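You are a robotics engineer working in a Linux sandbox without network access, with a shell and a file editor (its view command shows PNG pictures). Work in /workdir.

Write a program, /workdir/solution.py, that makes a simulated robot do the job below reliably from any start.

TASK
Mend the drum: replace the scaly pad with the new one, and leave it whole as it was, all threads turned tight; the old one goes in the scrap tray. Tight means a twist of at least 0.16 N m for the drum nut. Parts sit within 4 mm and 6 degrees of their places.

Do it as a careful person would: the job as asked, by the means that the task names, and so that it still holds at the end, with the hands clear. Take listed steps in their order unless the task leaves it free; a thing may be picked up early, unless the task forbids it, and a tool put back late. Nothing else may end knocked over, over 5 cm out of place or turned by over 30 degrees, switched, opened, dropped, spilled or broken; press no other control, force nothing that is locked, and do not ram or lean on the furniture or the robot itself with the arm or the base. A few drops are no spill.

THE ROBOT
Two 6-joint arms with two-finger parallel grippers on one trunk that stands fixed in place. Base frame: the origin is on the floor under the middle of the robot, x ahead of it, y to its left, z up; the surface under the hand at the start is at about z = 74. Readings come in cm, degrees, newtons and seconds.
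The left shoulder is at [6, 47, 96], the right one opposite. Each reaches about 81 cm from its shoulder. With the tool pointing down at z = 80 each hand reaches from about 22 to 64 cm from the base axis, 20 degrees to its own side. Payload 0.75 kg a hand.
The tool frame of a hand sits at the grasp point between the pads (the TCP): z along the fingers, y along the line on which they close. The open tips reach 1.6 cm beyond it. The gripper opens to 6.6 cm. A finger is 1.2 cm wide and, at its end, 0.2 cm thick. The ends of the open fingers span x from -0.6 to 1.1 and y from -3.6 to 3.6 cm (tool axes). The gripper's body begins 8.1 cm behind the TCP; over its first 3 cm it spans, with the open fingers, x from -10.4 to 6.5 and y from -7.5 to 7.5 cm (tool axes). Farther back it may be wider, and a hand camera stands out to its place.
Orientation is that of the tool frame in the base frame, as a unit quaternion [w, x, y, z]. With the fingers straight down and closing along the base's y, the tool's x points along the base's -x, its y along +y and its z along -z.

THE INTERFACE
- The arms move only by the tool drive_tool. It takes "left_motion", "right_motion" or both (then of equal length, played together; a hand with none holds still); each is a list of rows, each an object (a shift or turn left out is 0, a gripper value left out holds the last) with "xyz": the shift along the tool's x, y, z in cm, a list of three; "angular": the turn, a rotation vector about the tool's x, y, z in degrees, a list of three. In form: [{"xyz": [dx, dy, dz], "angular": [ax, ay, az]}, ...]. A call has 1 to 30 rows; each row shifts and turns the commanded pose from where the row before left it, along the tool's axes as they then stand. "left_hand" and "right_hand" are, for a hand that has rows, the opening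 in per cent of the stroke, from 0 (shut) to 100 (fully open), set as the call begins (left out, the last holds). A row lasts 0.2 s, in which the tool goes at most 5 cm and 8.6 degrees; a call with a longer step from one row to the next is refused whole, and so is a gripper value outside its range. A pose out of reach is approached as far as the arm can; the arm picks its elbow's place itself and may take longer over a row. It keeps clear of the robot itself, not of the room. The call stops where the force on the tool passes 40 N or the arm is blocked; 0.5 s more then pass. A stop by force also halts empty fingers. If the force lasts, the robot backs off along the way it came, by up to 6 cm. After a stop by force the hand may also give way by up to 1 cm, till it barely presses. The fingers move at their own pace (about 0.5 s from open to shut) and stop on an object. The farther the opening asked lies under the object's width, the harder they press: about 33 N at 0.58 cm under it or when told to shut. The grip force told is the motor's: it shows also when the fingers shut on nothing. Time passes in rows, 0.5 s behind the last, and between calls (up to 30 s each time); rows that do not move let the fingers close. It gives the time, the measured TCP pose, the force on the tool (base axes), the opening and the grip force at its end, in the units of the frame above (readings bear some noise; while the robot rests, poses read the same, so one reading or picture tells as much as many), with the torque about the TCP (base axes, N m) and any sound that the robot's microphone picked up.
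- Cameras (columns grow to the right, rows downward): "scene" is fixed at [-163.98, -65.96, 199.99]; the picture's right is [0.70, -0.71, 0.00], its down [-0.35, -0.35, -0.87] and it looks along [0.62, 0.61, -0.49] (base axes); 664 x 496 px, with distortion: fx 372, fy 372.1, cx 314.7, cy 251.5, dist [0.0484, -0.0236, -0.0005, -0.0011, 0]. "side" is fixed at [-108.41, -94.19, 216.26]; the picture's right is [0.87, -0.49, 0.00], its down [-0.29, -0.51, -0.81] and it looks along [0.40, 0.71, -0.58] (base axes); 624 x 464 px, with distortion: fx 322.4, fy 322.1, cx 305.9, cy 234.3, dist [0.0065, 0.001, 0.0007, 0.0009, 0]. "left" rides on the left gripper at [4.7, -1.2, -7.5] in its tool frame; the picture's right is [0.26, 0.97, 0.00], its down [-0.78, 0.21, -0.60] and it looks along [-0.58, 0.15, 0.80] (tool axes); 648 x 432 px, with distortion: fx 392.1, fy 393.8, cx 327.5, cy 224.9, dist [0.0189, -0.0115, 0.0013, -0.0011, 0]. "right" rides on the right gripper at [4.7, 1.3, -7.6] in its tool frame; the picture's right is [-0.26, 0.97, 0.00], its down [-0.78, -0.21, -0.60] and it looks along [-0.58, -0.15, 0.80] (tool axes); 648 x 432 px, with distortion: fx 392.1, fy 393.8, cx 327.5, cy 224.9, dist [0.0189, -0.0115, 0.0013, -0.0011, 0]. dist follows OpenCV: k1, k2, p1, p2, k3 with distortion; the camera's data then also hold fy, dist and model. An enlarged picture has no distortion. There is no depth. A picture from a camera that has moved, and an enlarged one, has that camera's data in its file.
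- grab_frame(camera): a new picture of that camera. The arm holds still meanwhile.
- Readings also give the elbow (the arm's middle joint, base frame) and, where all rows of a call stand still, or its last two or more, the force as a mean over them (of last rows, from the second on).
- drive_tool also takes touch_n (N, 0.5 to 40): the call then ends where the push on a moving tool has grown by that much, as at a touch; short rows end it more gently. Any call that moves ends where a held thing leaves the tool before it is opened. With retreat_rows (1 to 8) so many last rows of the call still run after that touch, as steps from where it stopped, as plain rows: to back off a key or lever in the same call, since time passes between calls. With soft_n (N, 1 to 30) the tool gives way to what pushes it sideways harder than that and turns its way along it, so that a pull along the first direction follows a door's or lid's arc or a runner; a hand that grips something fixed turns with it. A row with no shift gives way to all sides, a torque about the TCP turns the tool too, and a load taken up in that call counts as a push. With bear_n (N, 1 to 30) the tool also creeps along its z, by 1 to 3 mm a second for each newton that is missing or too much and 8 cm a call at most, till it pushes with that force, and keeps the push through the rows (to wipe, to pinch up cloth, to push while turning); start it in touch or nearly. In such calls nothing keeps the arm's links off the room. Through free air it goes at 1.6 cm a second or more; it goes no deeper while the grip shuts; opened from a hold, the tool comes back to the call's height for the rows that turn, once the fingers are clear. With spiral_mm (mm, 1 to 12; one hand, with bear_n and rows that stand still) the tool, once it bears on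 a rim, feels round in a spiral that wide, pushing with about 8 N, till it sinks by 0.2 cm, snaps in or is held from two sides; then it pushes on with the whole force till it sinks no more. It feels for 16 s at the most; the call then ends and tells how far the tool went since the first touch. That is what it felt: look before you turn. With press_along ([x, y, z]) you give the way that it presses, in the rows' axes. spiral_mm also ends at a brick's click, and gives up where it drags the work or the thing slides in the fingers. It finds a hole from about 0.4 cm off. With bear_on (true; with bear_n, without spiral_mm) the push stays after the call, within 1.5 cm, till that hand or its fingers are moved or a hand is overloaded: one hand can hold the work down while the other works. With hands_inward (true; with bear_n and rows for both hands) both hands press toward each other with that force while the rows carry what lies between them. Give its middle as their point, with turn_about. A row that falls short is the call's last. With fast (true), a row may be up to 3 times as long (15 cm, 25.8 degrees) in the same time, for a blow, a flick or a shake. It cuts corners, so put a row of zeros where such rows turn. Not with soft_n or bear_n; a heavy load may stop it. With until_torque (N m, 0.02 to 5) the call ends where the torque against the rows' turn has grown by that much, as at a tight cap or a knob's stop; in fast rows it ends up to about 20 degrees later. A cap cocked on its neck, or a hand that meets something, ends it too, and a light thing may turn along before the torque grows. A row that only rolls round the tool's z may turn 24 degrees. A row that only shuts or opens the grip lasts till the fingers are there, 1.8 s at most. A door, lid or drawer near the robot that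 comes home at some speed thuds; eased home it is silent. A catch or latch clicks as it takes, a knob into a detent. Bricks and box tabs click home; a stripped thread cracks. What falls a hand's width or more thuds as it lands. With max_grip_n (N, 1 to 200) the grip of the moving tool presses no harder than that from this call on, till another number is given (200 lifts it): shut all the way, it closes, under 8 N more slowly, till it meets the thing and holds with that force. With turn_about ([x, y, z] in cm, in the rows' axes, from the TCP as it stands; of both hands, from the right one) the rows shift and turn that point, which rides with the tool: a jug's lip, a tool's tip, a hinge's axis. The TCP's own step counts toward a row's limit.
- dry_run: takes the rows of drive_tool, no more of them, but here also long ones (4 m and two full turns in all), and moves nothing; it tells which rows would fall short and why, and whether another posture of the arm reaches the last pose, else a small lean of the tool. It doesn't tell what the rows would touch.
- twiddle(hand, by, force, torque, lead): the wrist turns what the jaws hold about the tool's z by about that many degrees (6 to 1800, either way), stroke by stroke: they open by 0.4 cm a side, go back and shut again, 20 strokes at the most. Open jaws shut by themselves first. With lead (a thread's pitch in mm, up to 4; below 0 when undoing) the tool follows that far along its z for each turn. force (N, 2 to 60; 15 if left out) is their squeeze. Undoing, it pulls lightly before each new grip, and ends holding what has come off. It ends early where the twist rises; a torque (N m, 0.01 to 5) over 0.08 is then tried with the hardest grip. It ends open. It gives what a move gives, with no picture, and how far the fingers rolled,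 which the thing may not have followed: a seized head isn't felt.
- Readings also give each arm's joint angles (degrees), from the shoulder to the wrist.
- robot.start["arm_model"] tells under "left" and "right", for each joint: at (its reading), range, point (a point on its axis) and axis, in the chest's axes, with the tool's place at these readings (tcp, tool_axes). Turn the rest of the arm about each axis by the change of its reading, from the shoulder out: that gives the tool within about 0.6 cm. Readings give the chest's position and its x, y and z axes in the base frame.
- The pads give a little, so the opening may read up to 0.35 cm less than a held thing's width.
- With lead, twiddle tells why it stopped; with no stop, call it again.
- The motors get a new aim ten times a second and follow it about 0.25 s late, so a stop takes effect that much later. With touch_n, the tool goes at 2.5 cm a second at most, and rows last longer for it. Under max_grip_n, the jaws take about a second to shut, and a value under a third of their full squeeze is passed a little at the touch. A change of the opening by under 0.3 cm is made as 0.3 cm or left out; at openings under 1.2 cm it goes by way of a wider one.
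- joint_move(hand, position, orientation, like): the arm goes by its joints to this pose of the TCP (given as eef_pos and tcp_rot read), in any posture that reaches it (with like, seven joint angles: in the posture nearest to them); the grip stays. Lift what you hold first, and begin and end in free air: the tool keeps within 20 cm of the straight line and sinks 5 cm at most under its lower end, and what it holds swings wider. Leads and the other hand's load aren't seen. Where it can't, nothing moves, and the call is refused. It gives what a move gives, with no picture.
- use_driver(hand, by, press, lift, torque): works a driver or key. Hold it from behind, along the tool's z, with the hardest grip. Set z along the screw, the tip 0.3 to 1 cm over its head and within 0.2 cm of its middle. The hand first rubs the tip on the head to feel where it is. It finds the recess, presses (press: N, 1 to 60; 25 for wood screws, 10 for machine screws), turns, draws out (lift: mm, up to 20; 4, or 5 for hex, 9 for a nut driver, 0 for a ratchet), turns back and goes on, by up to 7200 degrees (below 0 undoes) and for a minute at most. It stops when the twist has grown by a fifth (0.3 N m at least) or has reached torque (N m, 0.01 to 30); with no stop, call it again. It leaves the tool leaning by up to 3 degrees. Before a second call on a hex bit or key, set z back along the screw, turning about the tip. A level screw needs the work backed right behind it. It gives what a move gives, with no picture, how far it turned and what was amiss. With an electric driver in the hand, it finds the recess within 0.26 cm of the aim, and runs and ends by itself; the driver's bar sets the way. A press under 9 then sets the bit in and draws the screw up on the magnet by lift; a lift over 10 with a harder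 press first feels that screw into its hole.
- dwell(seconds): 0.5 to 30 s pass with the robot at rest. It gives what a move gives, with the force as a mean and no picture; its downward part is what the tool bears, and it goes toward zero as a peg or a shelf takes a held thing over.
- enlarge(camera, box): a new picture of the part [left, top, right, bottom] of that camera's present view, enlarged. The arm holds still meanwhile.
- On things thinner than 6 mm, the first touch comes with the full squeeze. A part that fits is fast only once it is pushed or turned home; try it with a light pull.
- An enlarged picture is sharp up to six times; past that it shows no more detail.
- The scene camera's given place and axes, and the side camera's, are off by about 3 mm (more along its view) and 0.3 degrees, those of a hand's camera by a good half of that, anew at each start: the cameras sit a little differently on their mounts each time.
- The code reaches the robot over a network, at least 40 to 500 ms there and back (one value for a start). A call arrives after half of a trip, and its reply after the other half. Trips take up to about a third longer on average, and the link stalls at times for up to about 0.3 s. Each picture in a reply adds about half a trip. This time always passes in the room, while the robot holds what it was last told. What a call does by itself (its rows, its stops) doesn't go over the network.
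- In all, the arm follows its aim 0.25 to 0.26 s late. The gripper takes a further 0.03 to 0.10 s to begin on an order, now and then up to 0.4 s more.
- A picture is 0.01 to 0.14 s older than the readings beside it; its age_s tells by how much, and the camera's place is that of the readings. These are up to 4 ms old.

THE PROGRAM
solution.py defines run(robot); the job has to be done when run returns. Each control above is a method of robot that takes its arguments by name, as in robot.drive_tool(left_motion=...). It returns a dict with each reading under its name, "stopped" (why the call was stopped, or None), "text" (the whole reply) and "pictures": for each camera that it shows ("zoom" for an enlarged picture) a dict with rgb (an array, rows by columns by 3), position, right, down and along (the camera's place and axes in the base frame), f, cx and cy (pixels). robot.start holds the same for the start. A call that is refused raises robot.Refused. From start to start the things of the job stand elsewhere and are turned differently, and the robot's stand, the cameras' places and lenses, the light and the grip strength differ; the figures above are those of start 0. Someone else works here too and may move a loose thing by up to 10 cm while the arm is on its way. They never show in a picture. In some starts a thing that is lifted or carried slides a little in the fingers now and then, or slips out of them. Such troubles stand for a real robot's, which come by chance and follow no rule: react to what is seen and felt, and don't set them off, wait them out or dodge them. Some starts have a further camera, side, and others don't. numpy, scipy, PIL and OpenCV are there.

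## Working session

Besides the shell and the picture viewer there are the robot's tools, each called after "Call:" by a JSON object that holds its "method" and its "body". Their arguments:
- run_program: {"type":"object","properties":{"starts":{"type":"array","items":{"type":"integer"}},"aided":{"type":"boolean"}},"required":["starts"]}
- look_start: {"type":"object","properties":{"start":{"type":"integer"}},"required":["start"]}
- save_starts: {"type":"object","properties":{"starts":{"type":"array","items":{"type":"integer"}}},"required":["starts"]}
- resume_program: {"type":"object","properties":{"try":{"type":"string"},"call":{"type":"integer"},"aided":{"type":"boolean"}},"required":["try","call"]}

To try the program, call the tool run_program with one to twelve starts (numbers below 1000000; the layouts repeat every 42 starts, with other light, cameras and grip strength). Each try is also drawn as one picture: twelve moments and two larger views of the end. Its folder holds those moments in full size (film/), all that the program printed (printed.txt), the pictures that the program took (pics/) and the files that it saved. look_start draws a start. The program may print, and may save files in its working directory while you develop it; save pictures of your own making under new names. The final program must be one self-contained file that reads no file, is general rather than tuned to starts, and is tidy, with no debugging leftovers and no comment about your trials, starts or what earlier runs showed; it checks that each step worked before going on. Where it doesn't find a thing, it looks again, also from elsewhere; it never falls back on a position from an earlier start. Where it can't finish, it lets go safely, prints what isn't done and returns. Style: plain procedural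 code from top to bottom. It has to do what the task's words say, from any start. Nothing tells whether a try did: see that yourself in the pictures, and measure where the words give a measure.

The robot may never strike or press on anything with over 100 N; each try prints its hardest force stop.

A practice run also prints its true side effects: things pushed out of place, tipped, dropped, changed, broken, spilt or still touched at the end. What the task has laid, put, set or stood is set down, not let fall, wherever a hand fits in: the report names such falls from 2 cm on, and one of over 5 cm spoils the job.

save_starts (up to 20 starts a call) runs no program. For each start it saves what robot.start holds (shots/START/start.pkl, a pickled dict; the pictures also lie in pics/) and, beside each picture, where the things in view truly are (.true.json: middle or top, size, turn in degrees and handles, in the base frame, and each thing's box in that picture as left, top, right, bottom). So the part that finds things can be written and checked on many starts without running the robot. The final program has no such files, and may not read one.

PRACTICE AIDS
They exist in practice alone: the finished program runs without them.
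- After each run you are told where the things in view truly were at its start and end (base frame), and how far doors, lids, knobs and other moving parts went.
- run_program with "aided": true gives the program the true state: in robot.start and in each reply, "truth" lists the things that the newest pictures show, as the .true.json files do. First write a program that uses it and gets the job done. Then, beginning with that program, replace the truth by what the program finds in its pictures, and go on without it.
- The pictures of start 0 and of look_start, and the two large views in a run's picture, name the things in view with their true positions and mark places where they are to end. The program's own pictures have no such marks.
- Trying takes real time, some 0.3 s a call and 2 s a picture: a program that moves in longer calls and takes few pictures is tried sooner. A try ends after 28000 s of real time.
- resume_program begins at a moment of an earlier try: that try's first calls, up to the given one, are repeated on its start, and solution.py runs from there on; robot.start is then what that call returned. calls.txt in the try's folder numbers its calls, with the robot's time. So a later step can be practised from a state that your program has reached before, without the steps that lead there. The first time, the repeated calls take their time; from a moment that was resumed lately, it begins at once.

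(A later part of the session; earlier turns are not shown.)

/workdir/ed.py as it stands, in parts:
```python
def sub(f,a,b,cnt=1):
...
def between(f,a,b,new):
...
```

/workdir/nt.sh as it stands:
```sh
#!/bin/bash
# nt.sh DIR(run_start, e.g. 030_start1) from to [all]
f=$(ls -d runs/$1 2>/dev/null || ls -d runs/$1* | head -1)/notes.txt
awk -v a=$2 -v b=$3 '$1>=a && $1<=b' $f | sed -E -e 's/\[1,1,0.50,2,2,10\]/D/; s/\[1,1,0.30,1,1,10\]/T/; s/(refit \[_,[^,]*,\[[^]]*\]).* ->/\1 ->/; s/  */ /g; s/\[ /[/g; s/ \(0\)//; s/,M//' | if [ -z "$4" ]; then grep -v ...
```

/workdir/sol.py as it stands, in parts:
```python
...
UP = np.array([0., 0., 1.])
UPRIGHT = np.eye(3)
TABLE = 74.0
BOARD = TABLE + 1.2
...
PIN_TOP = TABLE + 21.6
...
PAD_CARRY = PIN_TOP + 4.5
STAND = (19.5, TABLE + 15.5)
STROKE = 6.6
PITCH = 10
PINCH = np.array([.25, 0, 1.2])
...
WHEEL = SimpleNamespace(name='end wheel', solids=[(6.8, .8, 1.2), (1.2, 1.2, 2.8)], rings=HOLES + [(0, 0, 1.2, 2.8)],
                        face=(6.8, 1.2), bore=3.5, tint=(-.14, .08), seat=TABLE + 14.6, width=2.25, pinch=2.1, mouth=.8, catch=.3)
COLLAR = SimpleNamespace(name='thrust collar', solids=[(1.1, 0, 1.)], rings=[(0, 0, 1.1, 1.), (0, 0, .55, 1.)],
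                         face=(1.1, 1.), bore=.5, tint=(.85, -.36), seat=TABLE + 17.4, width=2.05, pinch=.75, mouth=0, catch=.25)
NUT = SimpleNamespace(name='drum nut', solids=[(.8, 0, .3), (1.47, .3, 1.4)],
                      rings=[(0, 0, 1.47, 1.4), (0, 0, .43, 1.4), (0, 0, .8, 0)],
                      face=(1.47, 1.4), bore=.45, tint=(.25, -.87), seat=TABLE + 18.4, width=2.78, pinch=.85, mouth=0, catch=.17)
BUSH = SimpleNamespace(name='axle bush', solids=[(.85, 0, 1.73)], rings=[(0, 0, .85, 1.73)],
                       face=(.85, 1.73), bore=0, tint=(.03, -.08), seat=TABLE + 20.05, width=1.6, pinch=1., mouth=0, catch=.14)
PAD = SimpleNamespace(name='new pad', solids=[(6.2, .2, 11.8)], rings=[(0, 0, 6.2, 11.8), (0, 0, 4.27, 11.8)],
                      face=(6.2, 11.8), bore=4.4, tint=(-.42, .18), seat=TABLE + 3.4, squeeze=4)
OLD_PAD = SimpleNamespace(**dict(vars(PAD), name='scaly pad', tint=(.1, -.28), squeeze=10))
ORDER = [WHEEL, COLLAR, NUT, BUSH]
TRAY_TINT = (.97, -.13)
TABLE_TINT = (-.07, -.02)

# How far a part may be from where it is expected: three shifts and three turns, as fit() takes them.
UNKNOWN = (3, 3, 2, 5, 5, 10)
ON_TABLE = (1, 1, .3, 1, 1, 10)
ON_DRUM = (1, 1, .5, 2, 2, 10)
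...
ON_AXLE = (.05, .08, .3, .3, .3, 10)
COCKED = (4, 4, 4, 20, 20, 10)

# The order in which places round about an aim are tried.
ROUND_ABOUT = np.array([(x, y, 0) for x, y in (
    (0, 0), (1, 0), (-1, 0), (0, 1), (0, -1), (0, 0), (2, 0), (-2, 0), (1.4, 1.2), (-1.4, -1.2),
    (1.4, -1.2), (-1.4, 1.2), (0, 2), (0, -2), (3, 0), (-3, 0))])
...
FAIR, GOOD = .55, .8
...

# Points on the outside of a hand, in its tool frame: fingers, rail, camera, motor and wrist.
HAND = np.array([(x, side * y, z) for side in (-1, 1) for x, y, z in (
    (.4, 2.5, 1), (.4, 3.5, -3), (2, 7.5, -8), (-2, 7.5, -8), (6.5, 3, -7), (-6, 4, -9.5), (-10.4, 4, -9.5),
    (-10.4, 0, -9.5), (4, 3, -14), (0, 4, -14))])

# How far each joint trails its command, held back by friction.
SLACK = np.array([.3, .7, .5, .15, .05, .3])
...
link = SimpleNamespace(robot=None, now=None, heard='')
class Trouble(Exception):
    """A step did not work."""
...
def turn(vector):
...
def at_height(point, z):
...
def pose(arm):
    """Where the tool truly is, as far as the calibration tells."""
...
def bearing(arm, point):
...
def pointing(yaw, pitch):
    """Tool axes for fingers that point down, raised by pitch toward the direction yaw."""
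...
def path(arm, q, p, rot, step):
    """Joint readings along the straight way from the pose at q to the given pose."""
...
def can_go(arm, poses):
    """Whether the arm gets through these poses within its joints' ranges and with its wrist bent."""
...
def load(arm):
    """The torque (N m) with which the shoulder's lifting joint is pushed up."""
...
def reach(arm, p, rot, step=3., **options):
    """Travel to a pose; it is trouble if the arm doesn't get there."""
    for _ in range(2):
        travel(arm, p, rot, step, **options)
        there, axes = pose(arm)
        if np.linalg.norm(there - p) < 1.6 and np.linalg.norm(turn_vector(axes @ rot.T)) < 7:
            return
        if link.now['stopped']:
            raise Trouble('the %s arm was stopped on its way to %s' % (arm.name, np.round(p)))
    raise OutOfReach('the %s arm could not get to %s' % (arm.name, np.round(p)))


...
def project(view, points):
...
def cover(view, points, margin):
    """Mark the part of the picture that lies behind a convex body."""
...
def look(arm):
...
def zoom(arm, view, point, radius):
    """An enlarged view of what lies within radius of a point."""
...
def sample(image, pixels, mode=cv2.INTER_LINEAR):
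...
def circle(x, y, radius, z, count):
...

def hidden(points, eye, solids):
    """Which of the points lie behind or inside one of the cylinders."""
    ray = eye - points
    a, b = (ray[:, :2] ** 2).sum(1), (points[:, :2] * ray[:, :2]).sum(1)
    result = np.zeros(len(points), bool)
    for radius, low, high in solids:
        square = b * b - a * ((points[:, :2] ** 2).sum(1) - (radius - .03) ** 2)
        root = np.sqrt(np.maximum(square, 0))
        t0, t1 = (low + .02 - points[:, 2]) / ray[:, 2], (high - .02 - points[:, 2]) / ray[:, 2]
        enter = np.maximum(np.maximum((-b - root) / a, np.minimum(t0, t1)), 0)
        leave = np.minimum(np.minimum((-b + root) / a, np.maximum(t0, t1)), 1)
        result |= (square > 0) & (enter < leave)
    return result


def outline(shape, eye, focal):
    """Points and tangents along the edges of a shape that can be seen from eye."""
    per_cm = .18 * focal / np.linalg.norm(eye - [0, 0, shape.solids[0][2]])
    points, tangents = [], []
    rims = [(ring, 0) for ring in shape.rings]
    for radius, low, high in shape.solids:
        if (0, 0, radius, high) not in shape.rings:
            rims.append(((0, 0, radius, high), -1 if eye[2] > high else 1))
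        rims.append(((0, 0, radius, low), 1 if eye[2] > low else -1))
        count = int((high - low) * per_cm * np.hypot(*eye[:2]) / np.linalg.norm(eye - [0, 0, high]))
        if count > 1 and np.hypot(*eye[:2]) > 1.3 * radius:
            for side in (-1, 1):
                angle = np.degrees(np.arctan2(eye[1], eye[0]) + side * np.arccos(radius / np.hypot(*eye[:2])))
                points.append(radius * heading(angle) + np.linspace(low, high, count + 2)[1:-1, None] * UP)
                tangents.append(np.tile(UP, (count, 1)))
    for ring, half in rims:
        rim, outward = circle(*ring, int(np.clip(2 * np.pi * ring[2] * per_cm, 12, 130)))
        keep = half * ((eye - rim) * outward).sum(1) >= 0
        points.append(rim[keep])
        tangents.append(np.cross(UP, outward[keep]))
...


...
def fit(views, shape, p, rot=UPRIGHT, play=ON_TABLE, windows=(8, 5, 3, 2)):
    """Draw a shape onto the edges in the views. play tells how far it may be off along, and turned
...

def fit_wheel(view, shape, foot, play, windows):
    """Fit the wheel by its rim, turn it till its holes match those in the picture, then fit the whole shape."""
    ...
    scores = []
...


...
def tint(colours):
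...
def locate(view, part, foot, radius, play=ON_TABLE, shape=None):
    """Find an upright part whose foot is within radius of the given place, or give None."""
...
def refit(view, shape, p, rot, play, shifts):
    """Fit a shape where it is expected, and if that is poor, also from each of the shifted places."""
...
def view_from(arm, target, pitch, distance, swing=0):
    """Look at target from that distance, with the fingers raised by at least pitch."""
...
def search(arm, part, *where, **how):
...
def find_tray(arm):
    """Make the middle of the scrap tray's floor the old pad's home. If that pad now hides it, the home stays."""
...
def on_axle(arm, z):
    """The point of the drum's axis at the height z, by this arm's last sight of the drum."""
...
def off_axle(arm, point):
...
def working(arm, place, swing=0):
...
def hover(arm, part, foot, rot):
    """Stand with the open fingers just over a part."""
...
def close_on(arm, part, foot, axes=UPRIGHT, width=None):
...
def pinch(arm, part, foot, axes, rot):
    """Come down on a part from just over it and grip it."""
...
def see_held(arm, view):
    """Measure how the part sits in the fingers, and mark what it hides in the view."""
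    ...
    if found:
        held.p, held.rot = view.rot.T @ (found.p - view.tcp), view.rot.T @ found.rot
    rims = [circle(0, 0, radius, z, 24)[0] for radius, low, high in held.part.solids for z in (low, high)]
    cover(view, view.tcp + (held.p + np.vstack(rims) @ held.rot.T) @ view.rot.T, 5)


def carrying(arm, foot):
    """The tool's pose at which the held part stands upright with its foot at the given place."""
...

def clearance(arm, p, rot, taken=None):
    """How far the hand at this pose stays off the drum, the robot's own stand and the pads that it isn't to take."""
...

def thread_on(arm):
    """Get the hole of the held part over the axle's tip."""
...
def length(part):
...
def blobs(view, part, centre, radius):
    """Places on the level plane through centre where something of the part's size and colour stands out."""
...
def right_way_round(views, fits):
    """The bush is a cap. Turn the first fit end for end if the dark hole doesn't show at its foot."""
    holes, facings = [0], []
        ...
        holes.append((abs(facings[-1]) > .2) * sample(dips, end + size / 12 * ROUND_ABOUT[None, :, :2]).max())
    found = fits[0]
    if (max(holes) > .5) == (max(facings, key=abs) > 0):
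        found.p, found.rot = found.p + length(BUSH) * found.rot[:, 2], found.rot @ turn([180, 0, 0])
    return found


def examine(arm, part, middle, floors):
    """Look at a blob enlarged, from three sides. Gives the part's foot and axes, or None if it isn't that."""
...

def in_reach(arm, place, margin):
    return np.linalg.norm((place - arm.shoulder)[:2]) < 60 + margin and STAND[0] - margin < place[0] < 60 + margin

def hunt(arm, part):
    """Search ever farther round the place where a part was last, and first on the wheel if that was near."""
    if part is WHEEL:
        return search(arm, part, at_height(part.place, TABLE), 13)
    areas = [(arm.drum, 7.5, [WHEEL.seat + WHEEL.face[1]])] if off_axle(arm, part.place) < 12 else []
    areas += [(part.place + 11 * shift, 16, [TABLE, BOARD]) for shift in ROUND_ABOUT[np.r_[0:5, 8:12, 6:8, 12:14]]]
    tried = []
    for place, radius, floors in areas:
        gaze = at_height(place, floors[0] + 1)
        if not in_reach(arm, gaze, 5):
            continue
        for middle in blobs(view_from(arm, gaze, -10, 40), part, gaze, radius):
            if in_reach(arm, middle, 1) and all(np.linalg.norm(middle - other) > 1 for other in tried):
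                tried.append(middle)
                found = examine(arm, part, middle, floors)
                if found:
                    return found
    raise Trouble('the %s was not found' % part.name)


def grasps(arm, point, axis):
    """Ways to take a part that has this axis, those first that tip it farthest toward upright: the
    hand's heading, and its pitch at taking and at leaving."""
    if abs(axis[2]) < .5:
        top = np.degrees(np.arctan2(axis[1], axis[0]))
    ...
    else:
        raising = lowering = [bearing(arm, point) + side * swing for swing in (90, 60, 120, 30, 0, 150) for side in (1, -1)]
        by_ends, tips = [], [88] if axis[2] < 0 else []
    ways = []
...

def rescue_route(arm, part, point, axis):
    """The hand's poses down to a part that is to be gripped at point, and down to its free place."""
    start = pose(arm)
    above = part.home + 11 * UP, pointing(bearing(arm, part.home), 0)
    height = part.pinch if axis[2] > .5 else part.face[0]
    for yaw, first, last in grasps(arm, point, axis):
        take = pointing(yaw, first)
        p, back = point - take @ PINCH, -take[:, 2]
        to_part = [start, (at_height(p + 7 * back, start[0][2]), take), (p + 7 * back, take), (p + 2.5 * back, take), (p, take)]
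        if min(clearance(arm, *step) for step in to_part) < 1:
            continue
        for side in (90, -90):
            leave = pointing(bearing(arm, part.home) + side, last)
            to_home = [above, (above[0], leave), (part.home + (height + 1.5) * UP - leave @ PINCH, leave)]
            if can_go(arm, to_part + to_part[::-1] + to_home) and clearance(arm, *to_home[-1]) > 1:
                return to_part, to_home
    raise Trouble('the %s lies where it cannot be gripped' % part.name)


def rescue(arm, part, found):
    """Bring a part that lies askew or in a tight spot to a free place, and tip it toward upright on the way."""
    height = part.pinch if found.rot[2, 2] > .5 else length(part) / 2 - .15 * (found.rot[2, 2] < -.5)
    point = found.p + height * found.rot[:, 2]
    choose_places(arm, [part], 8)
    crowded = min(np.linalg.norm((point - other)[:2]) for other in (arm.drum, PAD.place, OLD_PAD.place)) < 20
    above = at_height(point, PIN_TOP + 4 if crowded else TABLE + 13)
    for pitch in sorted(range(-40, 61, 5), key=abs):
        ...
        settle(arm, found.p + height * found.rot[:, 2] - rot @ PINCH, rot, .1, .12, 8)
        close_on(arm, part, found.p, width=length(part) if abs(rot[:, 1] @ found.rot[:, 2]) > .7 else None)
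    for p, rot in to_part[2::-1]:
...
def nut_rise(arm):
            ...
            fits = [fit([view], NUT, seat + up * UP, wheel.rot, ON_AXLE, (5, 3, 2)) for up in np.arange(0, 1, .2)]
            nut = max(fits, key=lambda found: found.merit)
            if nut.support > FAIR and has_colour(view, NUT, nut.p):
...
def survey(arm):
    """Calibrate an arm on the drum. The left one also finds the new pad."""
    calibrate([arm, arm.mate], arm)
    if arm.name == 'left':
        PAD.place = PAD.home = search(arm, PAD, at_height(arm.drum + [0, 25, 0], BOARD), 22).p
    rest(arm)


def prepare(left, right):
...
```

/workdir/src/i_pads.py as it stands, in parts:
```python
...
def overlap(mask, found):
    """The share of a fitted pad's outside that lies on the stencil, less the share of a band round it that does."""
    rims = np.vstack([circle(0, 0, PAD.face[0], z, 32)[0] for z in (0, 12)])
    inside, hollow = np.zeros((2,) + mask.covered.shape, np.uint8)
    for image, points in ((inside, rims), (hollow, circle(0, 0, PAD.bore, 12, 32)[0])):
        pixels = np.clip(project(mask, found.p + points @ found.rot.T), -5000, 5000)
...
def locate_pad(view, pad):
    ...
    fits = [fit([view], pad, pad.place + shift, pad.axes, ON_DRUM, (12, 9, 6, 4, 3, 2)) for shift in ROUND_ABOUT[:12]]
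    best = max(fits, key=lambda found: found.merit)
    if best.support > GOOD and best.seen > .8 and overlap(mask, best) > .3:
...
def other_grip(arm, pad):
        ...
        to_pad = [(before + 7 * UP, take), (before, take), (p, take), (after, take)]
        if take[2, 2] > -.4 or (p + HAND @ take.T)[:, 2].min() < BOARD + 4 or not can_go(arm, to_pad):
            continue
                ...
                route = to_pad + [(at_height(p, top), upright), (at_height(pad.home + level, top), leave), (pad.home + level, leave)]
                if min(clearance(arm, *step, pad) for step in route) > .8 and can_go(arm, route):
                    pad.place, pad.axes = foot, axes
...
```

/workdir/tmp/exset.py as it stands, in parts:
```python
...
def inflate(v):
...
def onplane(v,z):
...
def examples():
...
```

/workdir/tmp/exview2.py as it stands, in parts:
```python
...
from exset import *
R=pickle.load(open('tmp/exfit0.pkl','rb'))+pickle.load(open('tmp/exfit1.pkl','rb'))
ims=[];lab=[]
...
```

View /workdir/tmp/m.png

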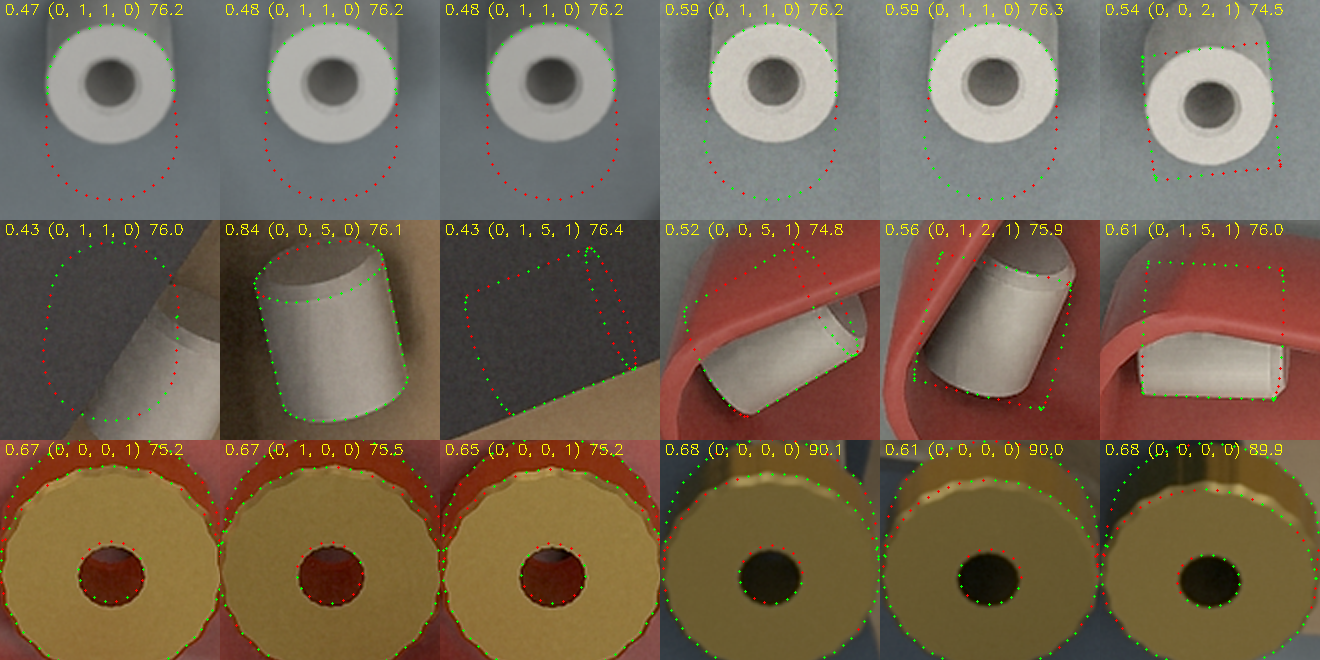

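```bash
cd /workdir && cat > tmp/extri.py <<'EOF'
import sys; sys.path.insert(0,'/workdir/tmp')
from exset import *
R=pickle.load(open('tmp/exfit0.pkl','rb'))+pickle.load(open('tmp/exfit1.pkl','rb'))
E={(e.run,e.call):[v.eye for v in e.views] for e in examples() if e.pos}
Z=[]
for r in R:
    if not r.pos or len(r.views)<3 or not all(r.views): continue
    B=[max(F,key=lambda f:f.merit) for F in r.views]
    if min(f.support for f in B)<.62: continue
    def tri(idx):
        A=0;b=0
        for k in idx:
            eye=E[r.run,r.call][k]; d=B[k].c-eye; d/=np.linalg.norm(d); M=np.eye(3)-np.outer(d,d); A=A+M; b=b+M@eye
        return np.linalg.solve(A,b)[2]-r.t['centre'][2]
    Z.append((tri([0,1,2]),tri([0,1]),tri([0,2]),np.mean([f.c[2] for f in B])-r.t['centre'][2],['COLLAR','NUT','BUSH'].index(r.part),r.t['centre'][2]>85))
Z=np.array(Z); q=[0,5,25,50,75,95,100]
for k,n in enumerate(('tri3','tri01','tri02','size')): print(n,np.percentile(Z[:,k],q))
for p in range(3): print(p,(Z[:,4]==p).sum(),'tri',np.percentile(Z[Z[:,4]==p,0],q),'size',np.percentile(Z[Z[:,4]==p,3],q))
print('wheel',np.percentile(Z[Z[:,5]>0,0],q))
EOF
python3 tmp/extri.py
```

```text
tri3 [-0.79 -0.51 -0.23 -0.03  0.13  0.4   0.81]
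tri01 [-0.76 -0.52 -0.21  0.06  0.28  0.58  0.76]
tri02 [-1.3  -0.75 -0.32 -0.12  0.14  0.49  0.88]
size [-1.36 -0.8  -0.35 -0.17 -0.01  0.26  0.57]
0 33 tri [-0.73 -0.65 -0.16 -0.05  0.22  0.5   0.81] size [-0.84 -0.57 -0.28 -0.19 -0.14 -0.03  0.01]
1 52 tri [-0.49 -0.44 -0.29 -0.12  0.06  0.25  0.39] size [-1.36 -0.94 -0.44 -0.36 -0.25 -0.13 -0.05]
2 50 tri [-0.79 -0.45 -0.11  0.01  0.18  0.41  0.63] size [-0.21 -0.15 -0.03  0.09  0.21  0.43  0.57]
wheel [-0.65 -0.54 -0.33 -0.12 -0.02  0.12  0.2 ]
```

```bash
cd /workdir && cat > tmp/exfit2.py <<'EOF'
import sys; sys.path.insert(0,'/workdir/tmp')
from exset import *
import time
half_=int(sys.argv[1]); R=[]; t0=time.time(); seen=set()
FALLEN=(1,1,.6,1,1,10)
def rims(part):
    return np.vstack([circle(0, 0, radius, z, 24)[0] for radius, low, high in part.solids for z in (low, high)])
def fit_ways(view, part, middle):
    half = length(part) / 2
    ways = [UPRIGHT] + [turn([180, 0, 0])] * (part is not COLLAR)
    ways += [turn(yaw * UP) @ turn([0, 90, 0]) for yaw in range(0, 360 if part is NUT else 180, 30)]
    sight=(view.eye-middle)*[1,1,0]; sight/=np.linalg.norm(sight)
    starts = [blob + shift*sight for blob in blobs(view, part, middle, 2.5)[:2] for shift in (0,.5,1.)]
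    out=[]
    for rot in ways:
        F=[fit([view], part, start - half * rot[:, 2], rot, FALLEN, (20, 14, 9, 6, 4, 3, 2)) for start in starts]
        for k,f in enumerate(F):
            f.c=f.p+half*f.rot[:,2]; f.k=k
            pts=f.c+.75*(f.p+rims(part)@f.rot.T-f.c)
            f.col=np.median(np.linalg.norm(tint(sample(view.image,project(view,pts)[None]))-part.tint,axis=2))
        out.append(F)
    return out if starts else []
for i,e in enumerate(examples()):
    if i%2!=half_: continue
    key=(e.run,e.part,tuple(np.round(e.middle/1.5)),e.pos,e.t['tilt'])
    if key in seen: continue
    seen.add(key); part=e.P; middle=at_height(e.middle,e.middle[2]+.4*(not e.high)); rec=SimpleNamespace(run=e.run,call=e.call,part=e.part,pos=e.pos,t=e.t,old=e.old,views=[],eyes=[v.eye for v in e.views])
    for v in e.views:
        v=inflate(v); rec.views.append(fit_ways(v,part,onplane(v,middle[2])))
    R.append(rec)
pickle.dump(R,open('tmp/exfit%d.pkl'%half_,'wb')); print(len(R),time.time()-t0)
EOF
export OMP_NUM_THREADS=1 OPENBLAS_NUM_THREADS=1; (python3 tmp/exfit2.py 0 & python3 tmp/exfit2.py 1; wait)
cat > tmp/exan2.py <<'EOF'
import sys,pickle,numpy as np,collections
np.set_printoptions(precision=2,suppress=True,linewidth=200)
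R=pickle.load(open('tmp/exfit0.pkl','rb'))+pickle.load(open('tmp/exfit1.pkl','rb'))
q=[0,5,25,50,75,95,99,100]
for r in R:
    r.rows=[[max(F,key=lambda f:f.merit) for F in W] for W in r.views if W]
    r.best=[max(row,key=lambda f:f.merit) for row in r.rows]
    r.s=sorted([f.support-f.col for f in r.best])[::-1]+[0,0]
for part in ('COLLAR','NUT','BUSH'):
    for pos in (True,False):
        X=[r for r in R if r.part==part and r.pos==pos and len(r.rows)>1]
        if X: print(part,pos,len(X),'first',np.percentile([r.s[0] for r in X],q),'second',np.percentile([r.s[1] for r in X],q))
print(collections.Counter(f.k for r in R if r.pos for f in r.best if f.support>.65))
for r in R:
    if not r.pos and r.s[1]>.5: print('N',r.run,r.call,r.part,np.round(r.s[:3],2),np.round([f.c for f in r.best],1).tolist(),r.t['centre'])
for r in R:
    if r.pos and len(r.rows)>1 and r.s[1]<.55: print('P',r.run,r.call,r.part,np.round([f.support for f in r.best],2),np.round([f.col for f in r.best],2),r.t['centre'],r.t['tilt'])
EOF
python3 tmp/exan2.py
```

```text
406 338.4852170944214
402 339.3391921520233
COLLAR True 44 first [0.34 0.44 0.74 0.79 0.84 0.88 0.91 0.93] second [0.28 0.3  0.71 0.77 0.81 0.86 0.87 0.87]
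COLLAR False 183 first [-0.08  0.1   0.16  0.24  0.36  0.58  0.68  0.77] second [-0.37  0.05  0.1   0.13  0.18  0.3   0.45  0.51]
NUT True 55 first [0.59 0.61 0.69 0.74 0.79 0.83 0.86 0.87] second [0.37 0.59 0.65 0.72 0.77 0.8  0.81 0.81]
BUSH True 64 first [0.09 0.63 0.84 0.93 0.96 0.98 0.99 0.99] second [-0.11  0.42  0.8   0.9   0.94  0.97  0.99  0.99]
BUSH False 271 first [-0.04  0.21  0.28  0.37  0.45  0.58  0.63  0.68] second [-0.21  0.1   0.22  0.28  0.37  0.44  0.51  0.56]
Counter({0: 341, 1: 87, 2: 9, 3: 4, 5: 1, 4: 1})
N 041_start33 1045 BUSH [0.58 0.51 0.45] [[57.7, -32.8, 76.8], [58.7, -32.7, 75.3], [59.0, -32.3, 75.0]] [41.3, -12.0, 76.1]
N 041_start33 1500 BUSH [0.58 0.56 0.43] [[54.9, -11.8, 75.2], [56.7, -11.2, 74.3], [57.0, -14.7, 76.9]] [41.3, -12.0, 76.1]
N 041_start33 1724 BUSH [0.51 0.51 0.43] [[59.2, -32.3, 76.2], [60.1, -32.4, 75.2], [60.3, -32.0, 74.8]] [41.3, -12.0, 76.1]
N 041_start33 1916 BUSH [0.68 0.5  0.21] [[69.2, -39.3, 75.1], [71.2, -41.7, 75.0], [70.0, -43.5, 75.3]] [41.3, -12.0, 76.1]
N 056_start3 1234 BUSH [0.63 0.54 0.45] [[22.7, -0.6, 74.3], [22.4, -0.6, 73.8], [21.1, -0.6, 75.1]] [39.3, 21.2, 76.1]
N 041_start33 1747 BUSH [0.6  0.51 0.41] [[56.2, -11.4, 76.4], [55.3, -11.1, 76.5], [58.7, -14.1, 76.1]] [41.3, -12.0, 76.1]
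N 056_start1 585 COLLAR [0.69 0.51 0.08] [[42.5, -19.5, 74.7], [43.5, -17.2, 75.6], [45.4, -16.8, 74.8]] [43.3, -17.0, 75.7]
P 056_start1 1137 BUSH [0.6  0.62 0.58] [0.42 0.09 0.05] [37.4, -53.2, 75.5] 85
P 056_start1 1203 BUSH [0.57 0.55 0.54] [0.68 0.79 0.45] [39.0, -53.1, 75.4] 84
P 056_start4 1363 BUSH [0.39 0.91 0.44] [0.06 0.06 0.07] [20.1, 2.3, 76.1] 90
P 056_start6 862 COLLAR [0.56 0.52 0.6 ] [0.23 0.23 0.36] [28.7, -23.1, 76.6] 90
P 056_start6 1148 COLLAR [0.73 0.53 0.56] [0.17 0.23 0.4 ] [25.3, -22.3, 76.6] 90
P 056_start1 1104 BUSH [0.55 0.69 0.56] [0.07 0.08 0.9 ] [35.9, -53.7, 75.6] 85
P 056_start1 1170 BUSH [0.52 0.65 0.53] [0.41 0.11 0.82] [38.2, -53.1, 75.5] 83
P 056_start4 991 BUSH [0.48 0.84 0.48] [0.06 0.06 0.07] [20.1, 2.3, 76.1] 90
P 056_start6 627 COLLAR [0.54 0.51 0.66] [0.23 0.23 0.29] [28.7, -23.2, 76.6] 90
P 056_start6 837 COLLAR [0.67 0.47 0.68] [0.25 0.22 0.4 ] [28.7, -23.2, 76.6] 90
P 056_start6 1255 COLLAR [0.71 0.54 0.63] [0.15 0.22 0.36] [25.3, -22.3, 76.6] 90
P 056_start6 1389 COLLAR [0.83 0.61 0.66] [0.13 0.25 0.26] [25.3, -22.3, 76.6] 90
P 056_start6 1660 COLLAR [0.76 0.53 0.64] [0.11 0.25 0.27] [25.3, -22.3, 76.6] 90
P 056_start8 334 NUT [0.75 0.66] [0.15 0.29] [37.6, 64.0, 75.4] 90
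```

```bash
cd /workdir && python3 - <<'EOF'
import glob,json,collections,numpy as np,pickle,os
out=collections.Counter()
for d in sorted(glob.glob('runs/0[345]*_start*')):
    try:
        with open(d+'/log.pkl','rb') as f: n,nm,k,r=pickle.load(f)
    except Exception: continue
    T={t['name']:t for t in r.get('truth') or []}
    if r['clock']>1: continue
    if all(k in T for k in('drum kit board','scrap tray','drum cage')):
        c=np.array(T['drum cage']['centre']); b=T['drum kit board']; t=T['scrap tray']
        out[(tuple(np.round(np.array(b['centre'])-c,1)[:2]),b['yaw'],tuple(b['size']),tuple(np.round(np.array(t['centre'])-c,1)[:2]),t['yaw'])]+=1
for k,v in out.items(): print(v,[tuple(map(float,x)) if isinstance(x,tuple) else x for x in k])
EOF
./nt.sh 056_start1 1044 1260 | grep -v "examine -> None" | head -40
```

```text
158 [(-4.5, 0.0), -90.0, (76.0, 32.0, 3.0), (-0.5, -26.5), -90.0]
1044 1246.0 INJECT axle bush
1045 1246.8 free_hand -> None (1) 
1049 1250.6 choose_places -> None (4) 
1060 1258.6 examine -> <[40.24 -40.08 76.3 ] t[-44.3 36.4] seen 1.00 sup 0.68> (9) 
1060 1258.6 hunt -> <[40.24 -40.08 76.3 ] t[-44.3 36.4] seen 1.00 sup 0.68> (11) 
1064 1265.0 choose_places -> None (4) 
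1069 1274.2 refit [_,axle bush,[40.24 -40.08 76.3 ] -> <[40.1 -39.85 76.57] t[-47.4 32.2] seen 1.00 sup 0.80> axle bush [39.4, -39.2, 76.5] t91
1069 1274.2 refit [_,axle bush,[40.1 -39.85 76.57] -> <[40.08 -39.94 76.56] t[-44.3 36.3] seen 1.00 sup 0.91> axle bush [39.4, -39.2, 76.5] t91
1072 1283.0 grip [right,0] -> 1.88 (1) 32.90
1086 1307.5 dive [right,3.00] -> False (6) [35.39 -54.64 77.1 ] load 2.5
1088 1309.5 ease [right] -> None (2) [35.37 -54.61 77.1 ] load 0.5
1092 1317.3 rescue -> None (32) 
1104 1326.7 examine -> <[35.52 -53.14 75.8 ] t[15.9 -55.1] seen 1.00 sup 0.57> (9) 
1104 1326.7 hunt -> <[35.52 -53.14 75.8 ] t[15.9 -55.1] seen 1.00 sup 0.57> (12) 
1108 1332.2 choose_places -> None (4) 
1113 1339.5 refit [_,axle bush,[35.52 -53.14 75.8 ] -> <[35.55 -53.07 75.97] t[18.5 -54.2] seen 1.00 sup 0.86> axle bush [35.9, -53.7, 75.5] t85
1113 1339.5 refit [_,axle bush,[35.55 -53.07 75.97] -> <[35.6 -53.06 76.34] t[17.9 -54.4] seen 1.00 sup 0.70> axle bush [35.9, -53.7, 75.5] t85
1114 1339.5 !! ['stopped in row 5 (right hand): the force on the tool passed its limit at 45 N (the readings are from after the stop); the commanded pose is now the measu
1114 1341.4 settle [right,[36.07 -54.57 77.32],0.10,0.12,8] -> False (1) miss [0.22 -1.06 1.81] [-0.2 -0.3 -0.5]
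1115 1342.8 grip [right,0] -> 0.00 (1) 24.90
1115 1342.8 x rescue Trouble('the fingers did not close on the axle bush as they should')
1115 1342.8 x pick_up Trouble('the fingers did not close on the axle bush as they should')
1115 1342.8 x park Trouble('the fingers did not close on the axle bush as they should')
1116 1345.8 free_hand -> None (1) 
1126 1355.5 choose_places -> None (10) 
1137 1363.5 examine -> <[37.52 -52.89 74.7 ] t[15. -55.3] seen 1.00 sup 0.48> (9) 
1137 1363.5 hunt -> <[37.52 -52.89 74.7 ] t[15. -55.3] seen 1.00 sup 0.48> (11) 
1141 1369.4 choose_places -> None (4) 
1146 1377.0 refit [_,axle bush,[37.52 -52.89 74.7 ] -> <[37.19 -52.63 74.66] t[15.1 -55.3] seen 1.00 sup 0.79> axle bush [37.4, -53.2, 75.5] t84
1146 1377.0 refit [_,axle bush,[37.19 -52.63 74.66] -> <[37.21 -52.64 75.5 ] t[16.5 -54.8] seen 1.00 sup 0.86> axle bush [37.4, -53.2, 75.5] t84
1147 1377.0 !! ['stopped in row 4 (right hand): the force on the tool passed its limit at 50 N (the readings are from after the stop); the commanded pose is now the measu
1147 1378.6 settle [right,[37.65 -54.16 76.47],0.10,0.12,8] -> False (1) miss [0.63 -1.52 2.57] [0.2 -0.6 -0.5]
1148 1380.0 grip [right,0] -> 0.00 (1) 25.90
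1148 1380.0 x rescue Trouble('the fingers did not close on the axle bush as they should')
1148 1380.0 x pick_up Trouble('the fingers did not close on the axle bush as they should')
1148 1380.0 x park Trouble('the fingers did not close on the axle bush as they should')
1149 1383.0 free_hand -> None (1) 
1159 1392.7 choose_places -> None (10) 
1170 1400.9 examine -> <[38.17 -52.71 75.09] t[23.7 -52.1] seen 1.00 sup 0.47> (9) 
1170 1400.9 hunt -> <[38.17 -52.71 75.09] t[23.7 -52.1] seen 1.00 sup 0.47> (11) 
```

```bash
cd /workdir && cp -r src old/src_056 && cat ed.py && cat > tmp/e1.py <<'EOF'
from ed import *
sub('a_head',"STAND = (19.5, TABLE + 15.5)\n","STAND = (17.5, TABLE + 15.5)\n")
between('a_head',"# Points on the outside of a hand","# How far each joint trails","""# Points on the outside of a hand, in its tool frame: on its rail, camera, motor and wrist, and on a shut finger.
BODY = np.array([(x, side * y, z) for side in (-1, 1) for x, y, z in (
    (2, 7.5, -8), (-2, 7.5, -8), (6.5, 3, -7), (-6, 4, -9.5), (-10.4, 4, -9.5), (-10.4, 0, -9.5), (4, 3, -14), (0, 4, -14))])
FINGER = ((-.2, .2, 1.55), (.9, .2, 1.55), (-.8, .7, .3), (1.1, .7, .3), (-1.4, 1.2, -1), (1.2, 1.2, -1), (-2.7, 2.3, -3.5),
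          (1.5, 2.3, -3.5))

""")
sub('a_head',"TABLE_TINT = (-.07, -.02)\n","""TABLE_TINT = (-.07, -.02)

# Half the sizes of the scrap tray and of the kit's board, and the board's middle as seen from the axle.
TRAY_HALF, BOARD_HALF, BOARD_MIDDLE = (9, 9.5), (16, 38), (-4.5, 0)
""")
sub('a_head',"COCKED = (4, 4, 4, 20, 20, 10)\n","FALLEN = (1, 1, .6, 1, 1, 10)\nCOCKED = (4, 4, 4, 20, 20, 10)\n")
sub('c_eye',"def hidden(points, eye, solids):",'''def rims(part):
    return np.vstack([circle(0, 0, radius, z, 24)[0] for radius, low, high in part.solids for z in (low, high)])


def hidden(points, eye, solids):''')
sub('c_eye',"""    rims = [(ring, 0) for ring in shape.rings]""","""    arcs = [(ring, 0) for ring in shape.rings]""")
sub('c_eye',"""            rims.append(((0, 0, radius, high)""","""            arcs.append(((0, 0, radius, high)""")
sub('c_eye',"""        rims.append(((0, 0, radius, low)""","""        arcs.append(((0, 0, radius, low)""")
sub('c_eye',"for ring, half in rims:","for ring, half in arcs:")
sub('f_parts',"""    rims = [circle(0, 0, radius, z, 24)[0] for radius, low, high in held.part.solids for z in (low, high)]
    cover(view, view.tcp + (held.p + np.vstack(rims) @ held.rot.T) @ view.rot.T, 5)
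""","""    cover(view, view.tcp + (held.p + rims(held.part) @ held.rot.T) @ view.rot.T, 5)
""")
between('f_parts',"def clearance(","def thread_on(",'''def obstacles(arm, points, taken):
    """For the robot's stand and each thing on the table but the one to be taken: how far the points lie
    beside it, and how far above it."""
    flat = points[:, :2]
    rounds = [(arm.drum, 7, WHEEL.seat), (arm.drum, 1.5, PIN_TOP)]
    rounds += [(thing.place, thing.face[0], thing.place[2] + thing.face[1])
               for thing in ORDER + [PAD, OLD_PAD] if thing is not taken and off_axle(arm, thing.place) > 2]
    bodies = [(np.linalg.norm(flat - centre[:2], axis=1) - radius, top) for centre, radius, top in rounds]
    board = (np.abs(flat - arm.drum[:2] - BOARD_MIDDLE) - BOARD_HALF).max(1)
    tray = (np.abs(flat - OLD_PAD.home[:2]) - TRAY_HALF).max(1)
    inside = (np.abs(taken.place - OLD_PAD.home)[:2] < TRAY_HALF).all()
    bodies += [(flat[:, 0] - STAND[0], STAND[1]), (board, BOARD), (-tray - .4 if inside else tray, BOARD + 3.5)]
    return [(beside, points[:, 2] - top) for beside, top in bodies]


def clearance(arm, taken, p, rot):
    """How far the hand's body at this pose stays off all obstacles."""
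    return min(np.maximum(beside, above).min() for beside, above in obstacles(arm, p + BODY @ rot.T, taken))


def finger_room(arm, taken, p, rot):
    """How far the fingers at this pose, opened for a part, stay beside all that stands higher than they do."""
    points = np.array([(x, side * (taken.width / 2 + 1 + y), z) for side in (-1, 1) for x, y, z in FINGER])
    return min(beside[above < -.2].min(initial=9) for beside, above in obstacles(arm, p + points @ rot.T, taken))


def clear_way(arm, part):
    """Tool axes with which a standing part can be picked up in the usual way. None if there is no room for that."""
    for swing in (0, 30, -30, 60, -60, 90):
        rot = working(arm, part.place, swing)
        p = part.place + part.pinch * UP - rot @ PINCH
        if off_axle(arm, part.place) > 12 and min(clearance(arm, part, p, rot), finger_room(arm, part, p, rot)) > 1:
            return rot


def pick_up(arm, part):
    """Find a part that is off the drum, stand it up on a free place if need be, and lift it."""
    hunted = False
    for _ in range(10):
        if part.fallen or clear_way(arm, part) is None:
            found = hunt(arm, part)
            part.place, hunted = found.p, not hunted
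            part.fallen = found.rot[2, 2] < .8 or clear_way(arm, part) is None or not hunted
            if part.fallen:
                rescue(arm, part, found)
                hunted = False
                continue
        view = view_from(arm, part.place + part.face[1] * UP, PITCH, 13 + part.face[0])
        found = locate(view, part, part.place, 3)
        if not found or np.linalg.norm(found.p - part.place) > 1.2:
            part.place, part.fallen = found.p if found else part.place, not found
            continue
        part.place = found.p
        rot = clear_way(arm, part)
        if rot is None:
            continue
        hover(arm, part, found.p, rot)
        if refit(look(arm), part, found.p, found.rot, ON_TABLE, []):
            pinch(arm, part, found.p, found.rot, rot)
            reach(arm, *carrying(arm, part.place + 4 * UP), 1.)
            see_held(arm, look(arm))
            return
    raise Trouble('the %s could not be picked up' % part.name)


''')
between('g_fallen',"def examine(","def in_reach(",'''def fit_ways(view, part, middle):
    """For each way in which a part can stand or lie, its best fit to the blobs near middle."""
    ways = [UPRIGHT] + [turn([180, 0, 0])] * (part is not COLLAR)
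    ways += [turn(yaw * UP) @ turn([0, 90, 0]) for yaw in range(0, 360 if part is NUT else 180, 30)]
    nearer = at_height(view.eye - middle, 0) / np.linalg.norm((view.eye - middle)[:2])
    starts = [blob + shift * nearer for blob in blobs(view, part, middle, 2.5)[:2] for shift in (0, .5, 1)]
    return [best_of(fit([view], part, start - length(part) / 2 * rot[:, 2], rot, FALLEN, (20, 14, 9, 6, 4, 3, 2))
                    for start in starts) for rot in ways if starts]


def centre_of(part, found):
    return found.p + length(part) / 2 * found.rot[:, 2]


def likeness(view, part, found):
    """The share of a fitted outline that lies on edges, less how far the colour within it is off the part's."""
    within = .75 * (found.p + rims(part) @ found.rot.T) + .25 * centre_of(part, found)
    return found.support - np.median(np.linalg.norm(tint(sample(view.image, project(view, within)[None])) - part.tint, axis=2))


def examine(arm, part, middle):
    """Look at a blob enlarged, from several sides. Gives the part's foot and axes if two views agree that it is that."""
    views, rows = [], []
    for swing in (0, -35, 35, -70, 70):
        view = zoom(arm, view_from(arm, middle, 0, 41, swing), middle, 6)
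        row = fit_ways(view, part, middle)
        if row and likeness(view, part, best_of(row)) > FAIR:
            views.append(view)
            rows.append(row)
            middle = centre_of(part, best_of(row))
        if len(views) == 3 or swing == 35 and not views:
            break
    if len(views) < 2:
        return None
    fits = max(zip(*rows), key=lambda fits: sum(found.merit for found in fits))
    centres = [centre_of(part, found) for found in fits]
    rays = [(centre - view.eye) / np.linalg.norm(centre - view.eye) for centre, view in zip(centres, views)]
    weights = [np.eye(3) - .9 * np.outer(ray, ray) for ray in rays]
    middle = np.linalg.solve(sum(weights), sum(weight @ centre for weight, centre in zip(weights, centres)))
    if max(np.linalg.norm(weight @ (centre - middle)) for weight, centre in zip(weights, centres)) > .7:
        return None
    found = right_way_round(views, fits) if part is BUSH else best_of(fits)
    found.p = middle - length(part) / 2 * found.rot[:, 2]
    return found


''')
sub('g_fallen','''Turn the first fit end for end if''','''Turn the best fit end for end if''')
sub('g_fallen',"""    found = fits[0]
    if (max(holes) > .5) == (max(facings, key=abs) > 0):
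        found.p, found.rot = found.p + length(BUSH) * found.rot[:, 2], found.rot @ turn([180, 0, 0])
""","""    found = best_of(fits)
    if (max(holes) > .5) == (max(facings, key=abs) > 0):
        found.rot = found.rot @ turn([180, 0, 0])
""")
between('g_fallen',"def hunt(","def grasps(",'''def hunt(arm, part):
    """Search ever farther round the place where a part was last, and first on top of what stands near it."""
    if part is WHEEL:
        return search(arm, part, at_height(part.place, TABLE), 13)
    tops = [thing.place + (thing.face[1] + .7) * UP for thing in (WHEEL, PAD, OLD_PAD) if off_axle(arm, thing.place) > 2]
    tops.append(on_axle(arm, WHEEL.seat + WHEEL.face[1] + .7))
    areas = [(top, 7.5, 0) for top in tops if np.linalg.norm((top - part.place)[:2]) < 12 and top[2] > TABLE + 5]
    shifts = ROUND_ABOUT[np.r_[0, 0, 0:5, 8:12, 6:8, 12:14]]
    areas += [(at_height(part.place + 11 * shift, BOARD + .2), 16, (0, 55, -55)[number % 3])
              for number, shift in enumerate(shifts)]
    tried = []
    for gaze, radius, swing in areas:
        if not in_reach(arm, gaze, 5):
            continue
        for middle in blobs(view_from(arm, gaze, -10, 40, swing), part, gaze, radius):
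            if in_reach(arm, middle, 1) and all(np.linalg.norm(middle - other) > 1 for other in tried):
                tried.append(middle)
                found = examine(arm, part, middle)
                if found:
                    return found
    raise Trouble('the %s was not found' % part.name)


''')
sub('g_fallen',"""        raising = lowering = [bearing(arm, point) + side * swing for swing in (90, 60, 120, 30, 0, 150) for side in (1, -1)]
""","""        swings = sorted(range(-165, 181, 15), key=lambda swing: abs(abs(swing) - 85))
        raising = lowering = [bearing(arm, point) + swing for swing in swings]
""")
between('g_fallen',"def rescue_route(","def rescue(",'''def rescue_route(arm, part, point, axis):
    """The hand's poses down to a part that is to be gripped at point, and down to its free place."""
    def room(way):
        return min(.5, finger_room(arm, part, point - pointing(*way[:2]) @ PINCH, pointing(*way[:2])))

    start = pose(arm)
    above = part.home + 11 * UP, pointing(bearing(arm, part.home), 0)
    height = part.pinch if axis[2] > .5 else part.face[0]
    for yaw, first, last in sorted(grasps(arm, point, axis), key=room, reverse=True):
        take = pointing(yaw, first)
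        p, back = point - take @ PINCH, -take[:, 2]
        to_part = [start, (at_height(p + 7 * back, start[0][2]), take), (p + 7 * back, take), (p + 2.5 * back, take), (p, take)]
        if min(min(clearance(arm, part, *step) - 1, finger_room(arm, part, *step) + .6) for step in to_part) < 0:
            continue
        for side in (90, -90):
            leave = pointing(bearing(arm, part.home) + side, last)
            to_home = [above, (above[0], leave), (part.home + (height + 1.5) * UP - leave @ PINCH, leave)]
            if clearance(arm, part, *to_home[-1]) > 1 and can_go(arm, to_part + to_part[::-1] + to_home):
                return to_part, to_home
    raise Trouble('the %s lies where it cannot be gripped' % part.name)


''')
sub('g_fallen',"""    crowded = min(np.linalg.norm((point - other)[:2]) for other in (arm.drum, PAD.place, OLD_PAD.place)) < 20
""","""    nearest = min(np.linalg.norm((point - other)[:2]) for other in (arm.drum, PAD.place, OLD_PAD.place))
    crowded = nearest < 20 or point[0] < STAND[0] + 8
""")
sub('g_fallen',"""        close_on(arm, part, found.p, width=""","""        if link.now['stopped']:
            raise Trouble('something is in the way beside the %s' % part.name)
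        close_on(arm, part, found.p, width=""")
sub('c_eye',"def fit_wheel(","""def best_of(fits):
    return max(fits, key=lambda found: found.merit)


def fit_wheel(""")
sub('h_fasten',"nut = max(fits, key=lambda found: found.merit)","nut = best_of(fits)")
s=open('src/i_pads.py').read().replace("max(fits, key=lambda found: found.merit)","best_of(fits)"); open('src/i_pads.py','w').write(s)
sub('i_pads',"""    rims = np.vstack([circle(0, 0, PAD.face[0], z, 32)[0] for z in (0, 12)])
""","""    ends = np.vstack([circle(0, 0, PAD.face[0], z, 32)[0] for z in (0, 12)])
""")
sub('i_pads',"((inside, rims),","((inside, ends),")
sub('i_pads',"(p + HAND @ take.T)[:, 2].min() < BOARD + 4 or","min(p[2] - 2, *(p + BODY @ take.T)[:, 2]) < BOARD + 4 or")
sub('i_pads',"""                if min(clearance(arm, *step, pad) for step in route) > .8 and can_go(arm, route):""",
"""                room = min(min(clearance(arm, pad, *step), finger_room(arm, pad, *step)) for step in route)
                if room > .8 and can_go(arm, route):""")
sub('a_head',"seat=TABLE + 3.4, squeeze=4)","seat=TABLE + 3.4, width=1.9, squeeze=4)")
sub('j_job','''The left one also finds the new pad."""''','''The left one also finds the new pad, the right one the tray."""''')
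sub('j_job',"""BOARD), 22).p
""","""BOARD), 22).p
    else:
        find_tray(arm)
""")
EOF
PYTHONPATH=. python3 tmp/e1.py; grep -n "HAND\b\|handy\|STAND" src/*.py; cat exp.py | head -5
```

```text
def sub(f,a,b,cnt=1):
    f='/workdir/src/'+f+('' if f.endswith('.py') else '.py'); s=open(f).read(); assert a in s,(f,a); open(f,'w').write(s.replace(a,b,cnt))
def between(f,a,b,new):
    f='/workdir/src/'+f+('' if f.endswith('.py') else '.py'); s=open(f).read(); i=s.index(a); j=s.index(b,i) if b else len(s); open(f,'w').write(s[:i]+new+s[j:])
src/a_head.py:23:STAND = (17.5, TABLE + 15.5)
src/a_head.py:59:IN_HAND = (.3, .08, .2, .15, .15, 10)
src/f_parts.py:62:    found = refit(view, held.part, view.tcp + view.rot @ held.p, view.rot @ held.rot, IN_HAND, shifts)
src/f_parts.py:150:    bodies += [(flat[:, 0] - STAND[0], STAND[1]), (board, BOARD), (-tray - .4 if inside else tray, BOARD + 3.5)]
src/g_fallen.py:86:    return np.linalg.norm((place - arm.shoulder)[:2]) < 60 + margin and STAND[0] - margin < place[0] < 60 + margin
src/g_fallen.py:158:    crowded = nearest < 20 or point[0] < STAND[0] + 8
TRACE_ENTER = ['calibrate', 'choose_places', 'seek', 'find_tray', 'nut_rise', 'see_on_axle', 'pinch', 'lift_off', 'set_down', 'pick_up', 'thread_on', 'put_on', 'hold_down', 'pull_bush', 'unscrew', 'tighten', 'press_home', 'pinch_pad', 'scrap_pad', 'fit_pad', 'hover', 'turn_tight', 'let_go', 'slide', 'park', 'mount', 'free_hand', 'hunt', 'examine', 'rescue', 'see_pad', 'raise_pad', 'stand_pad', 'slip_on']
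```

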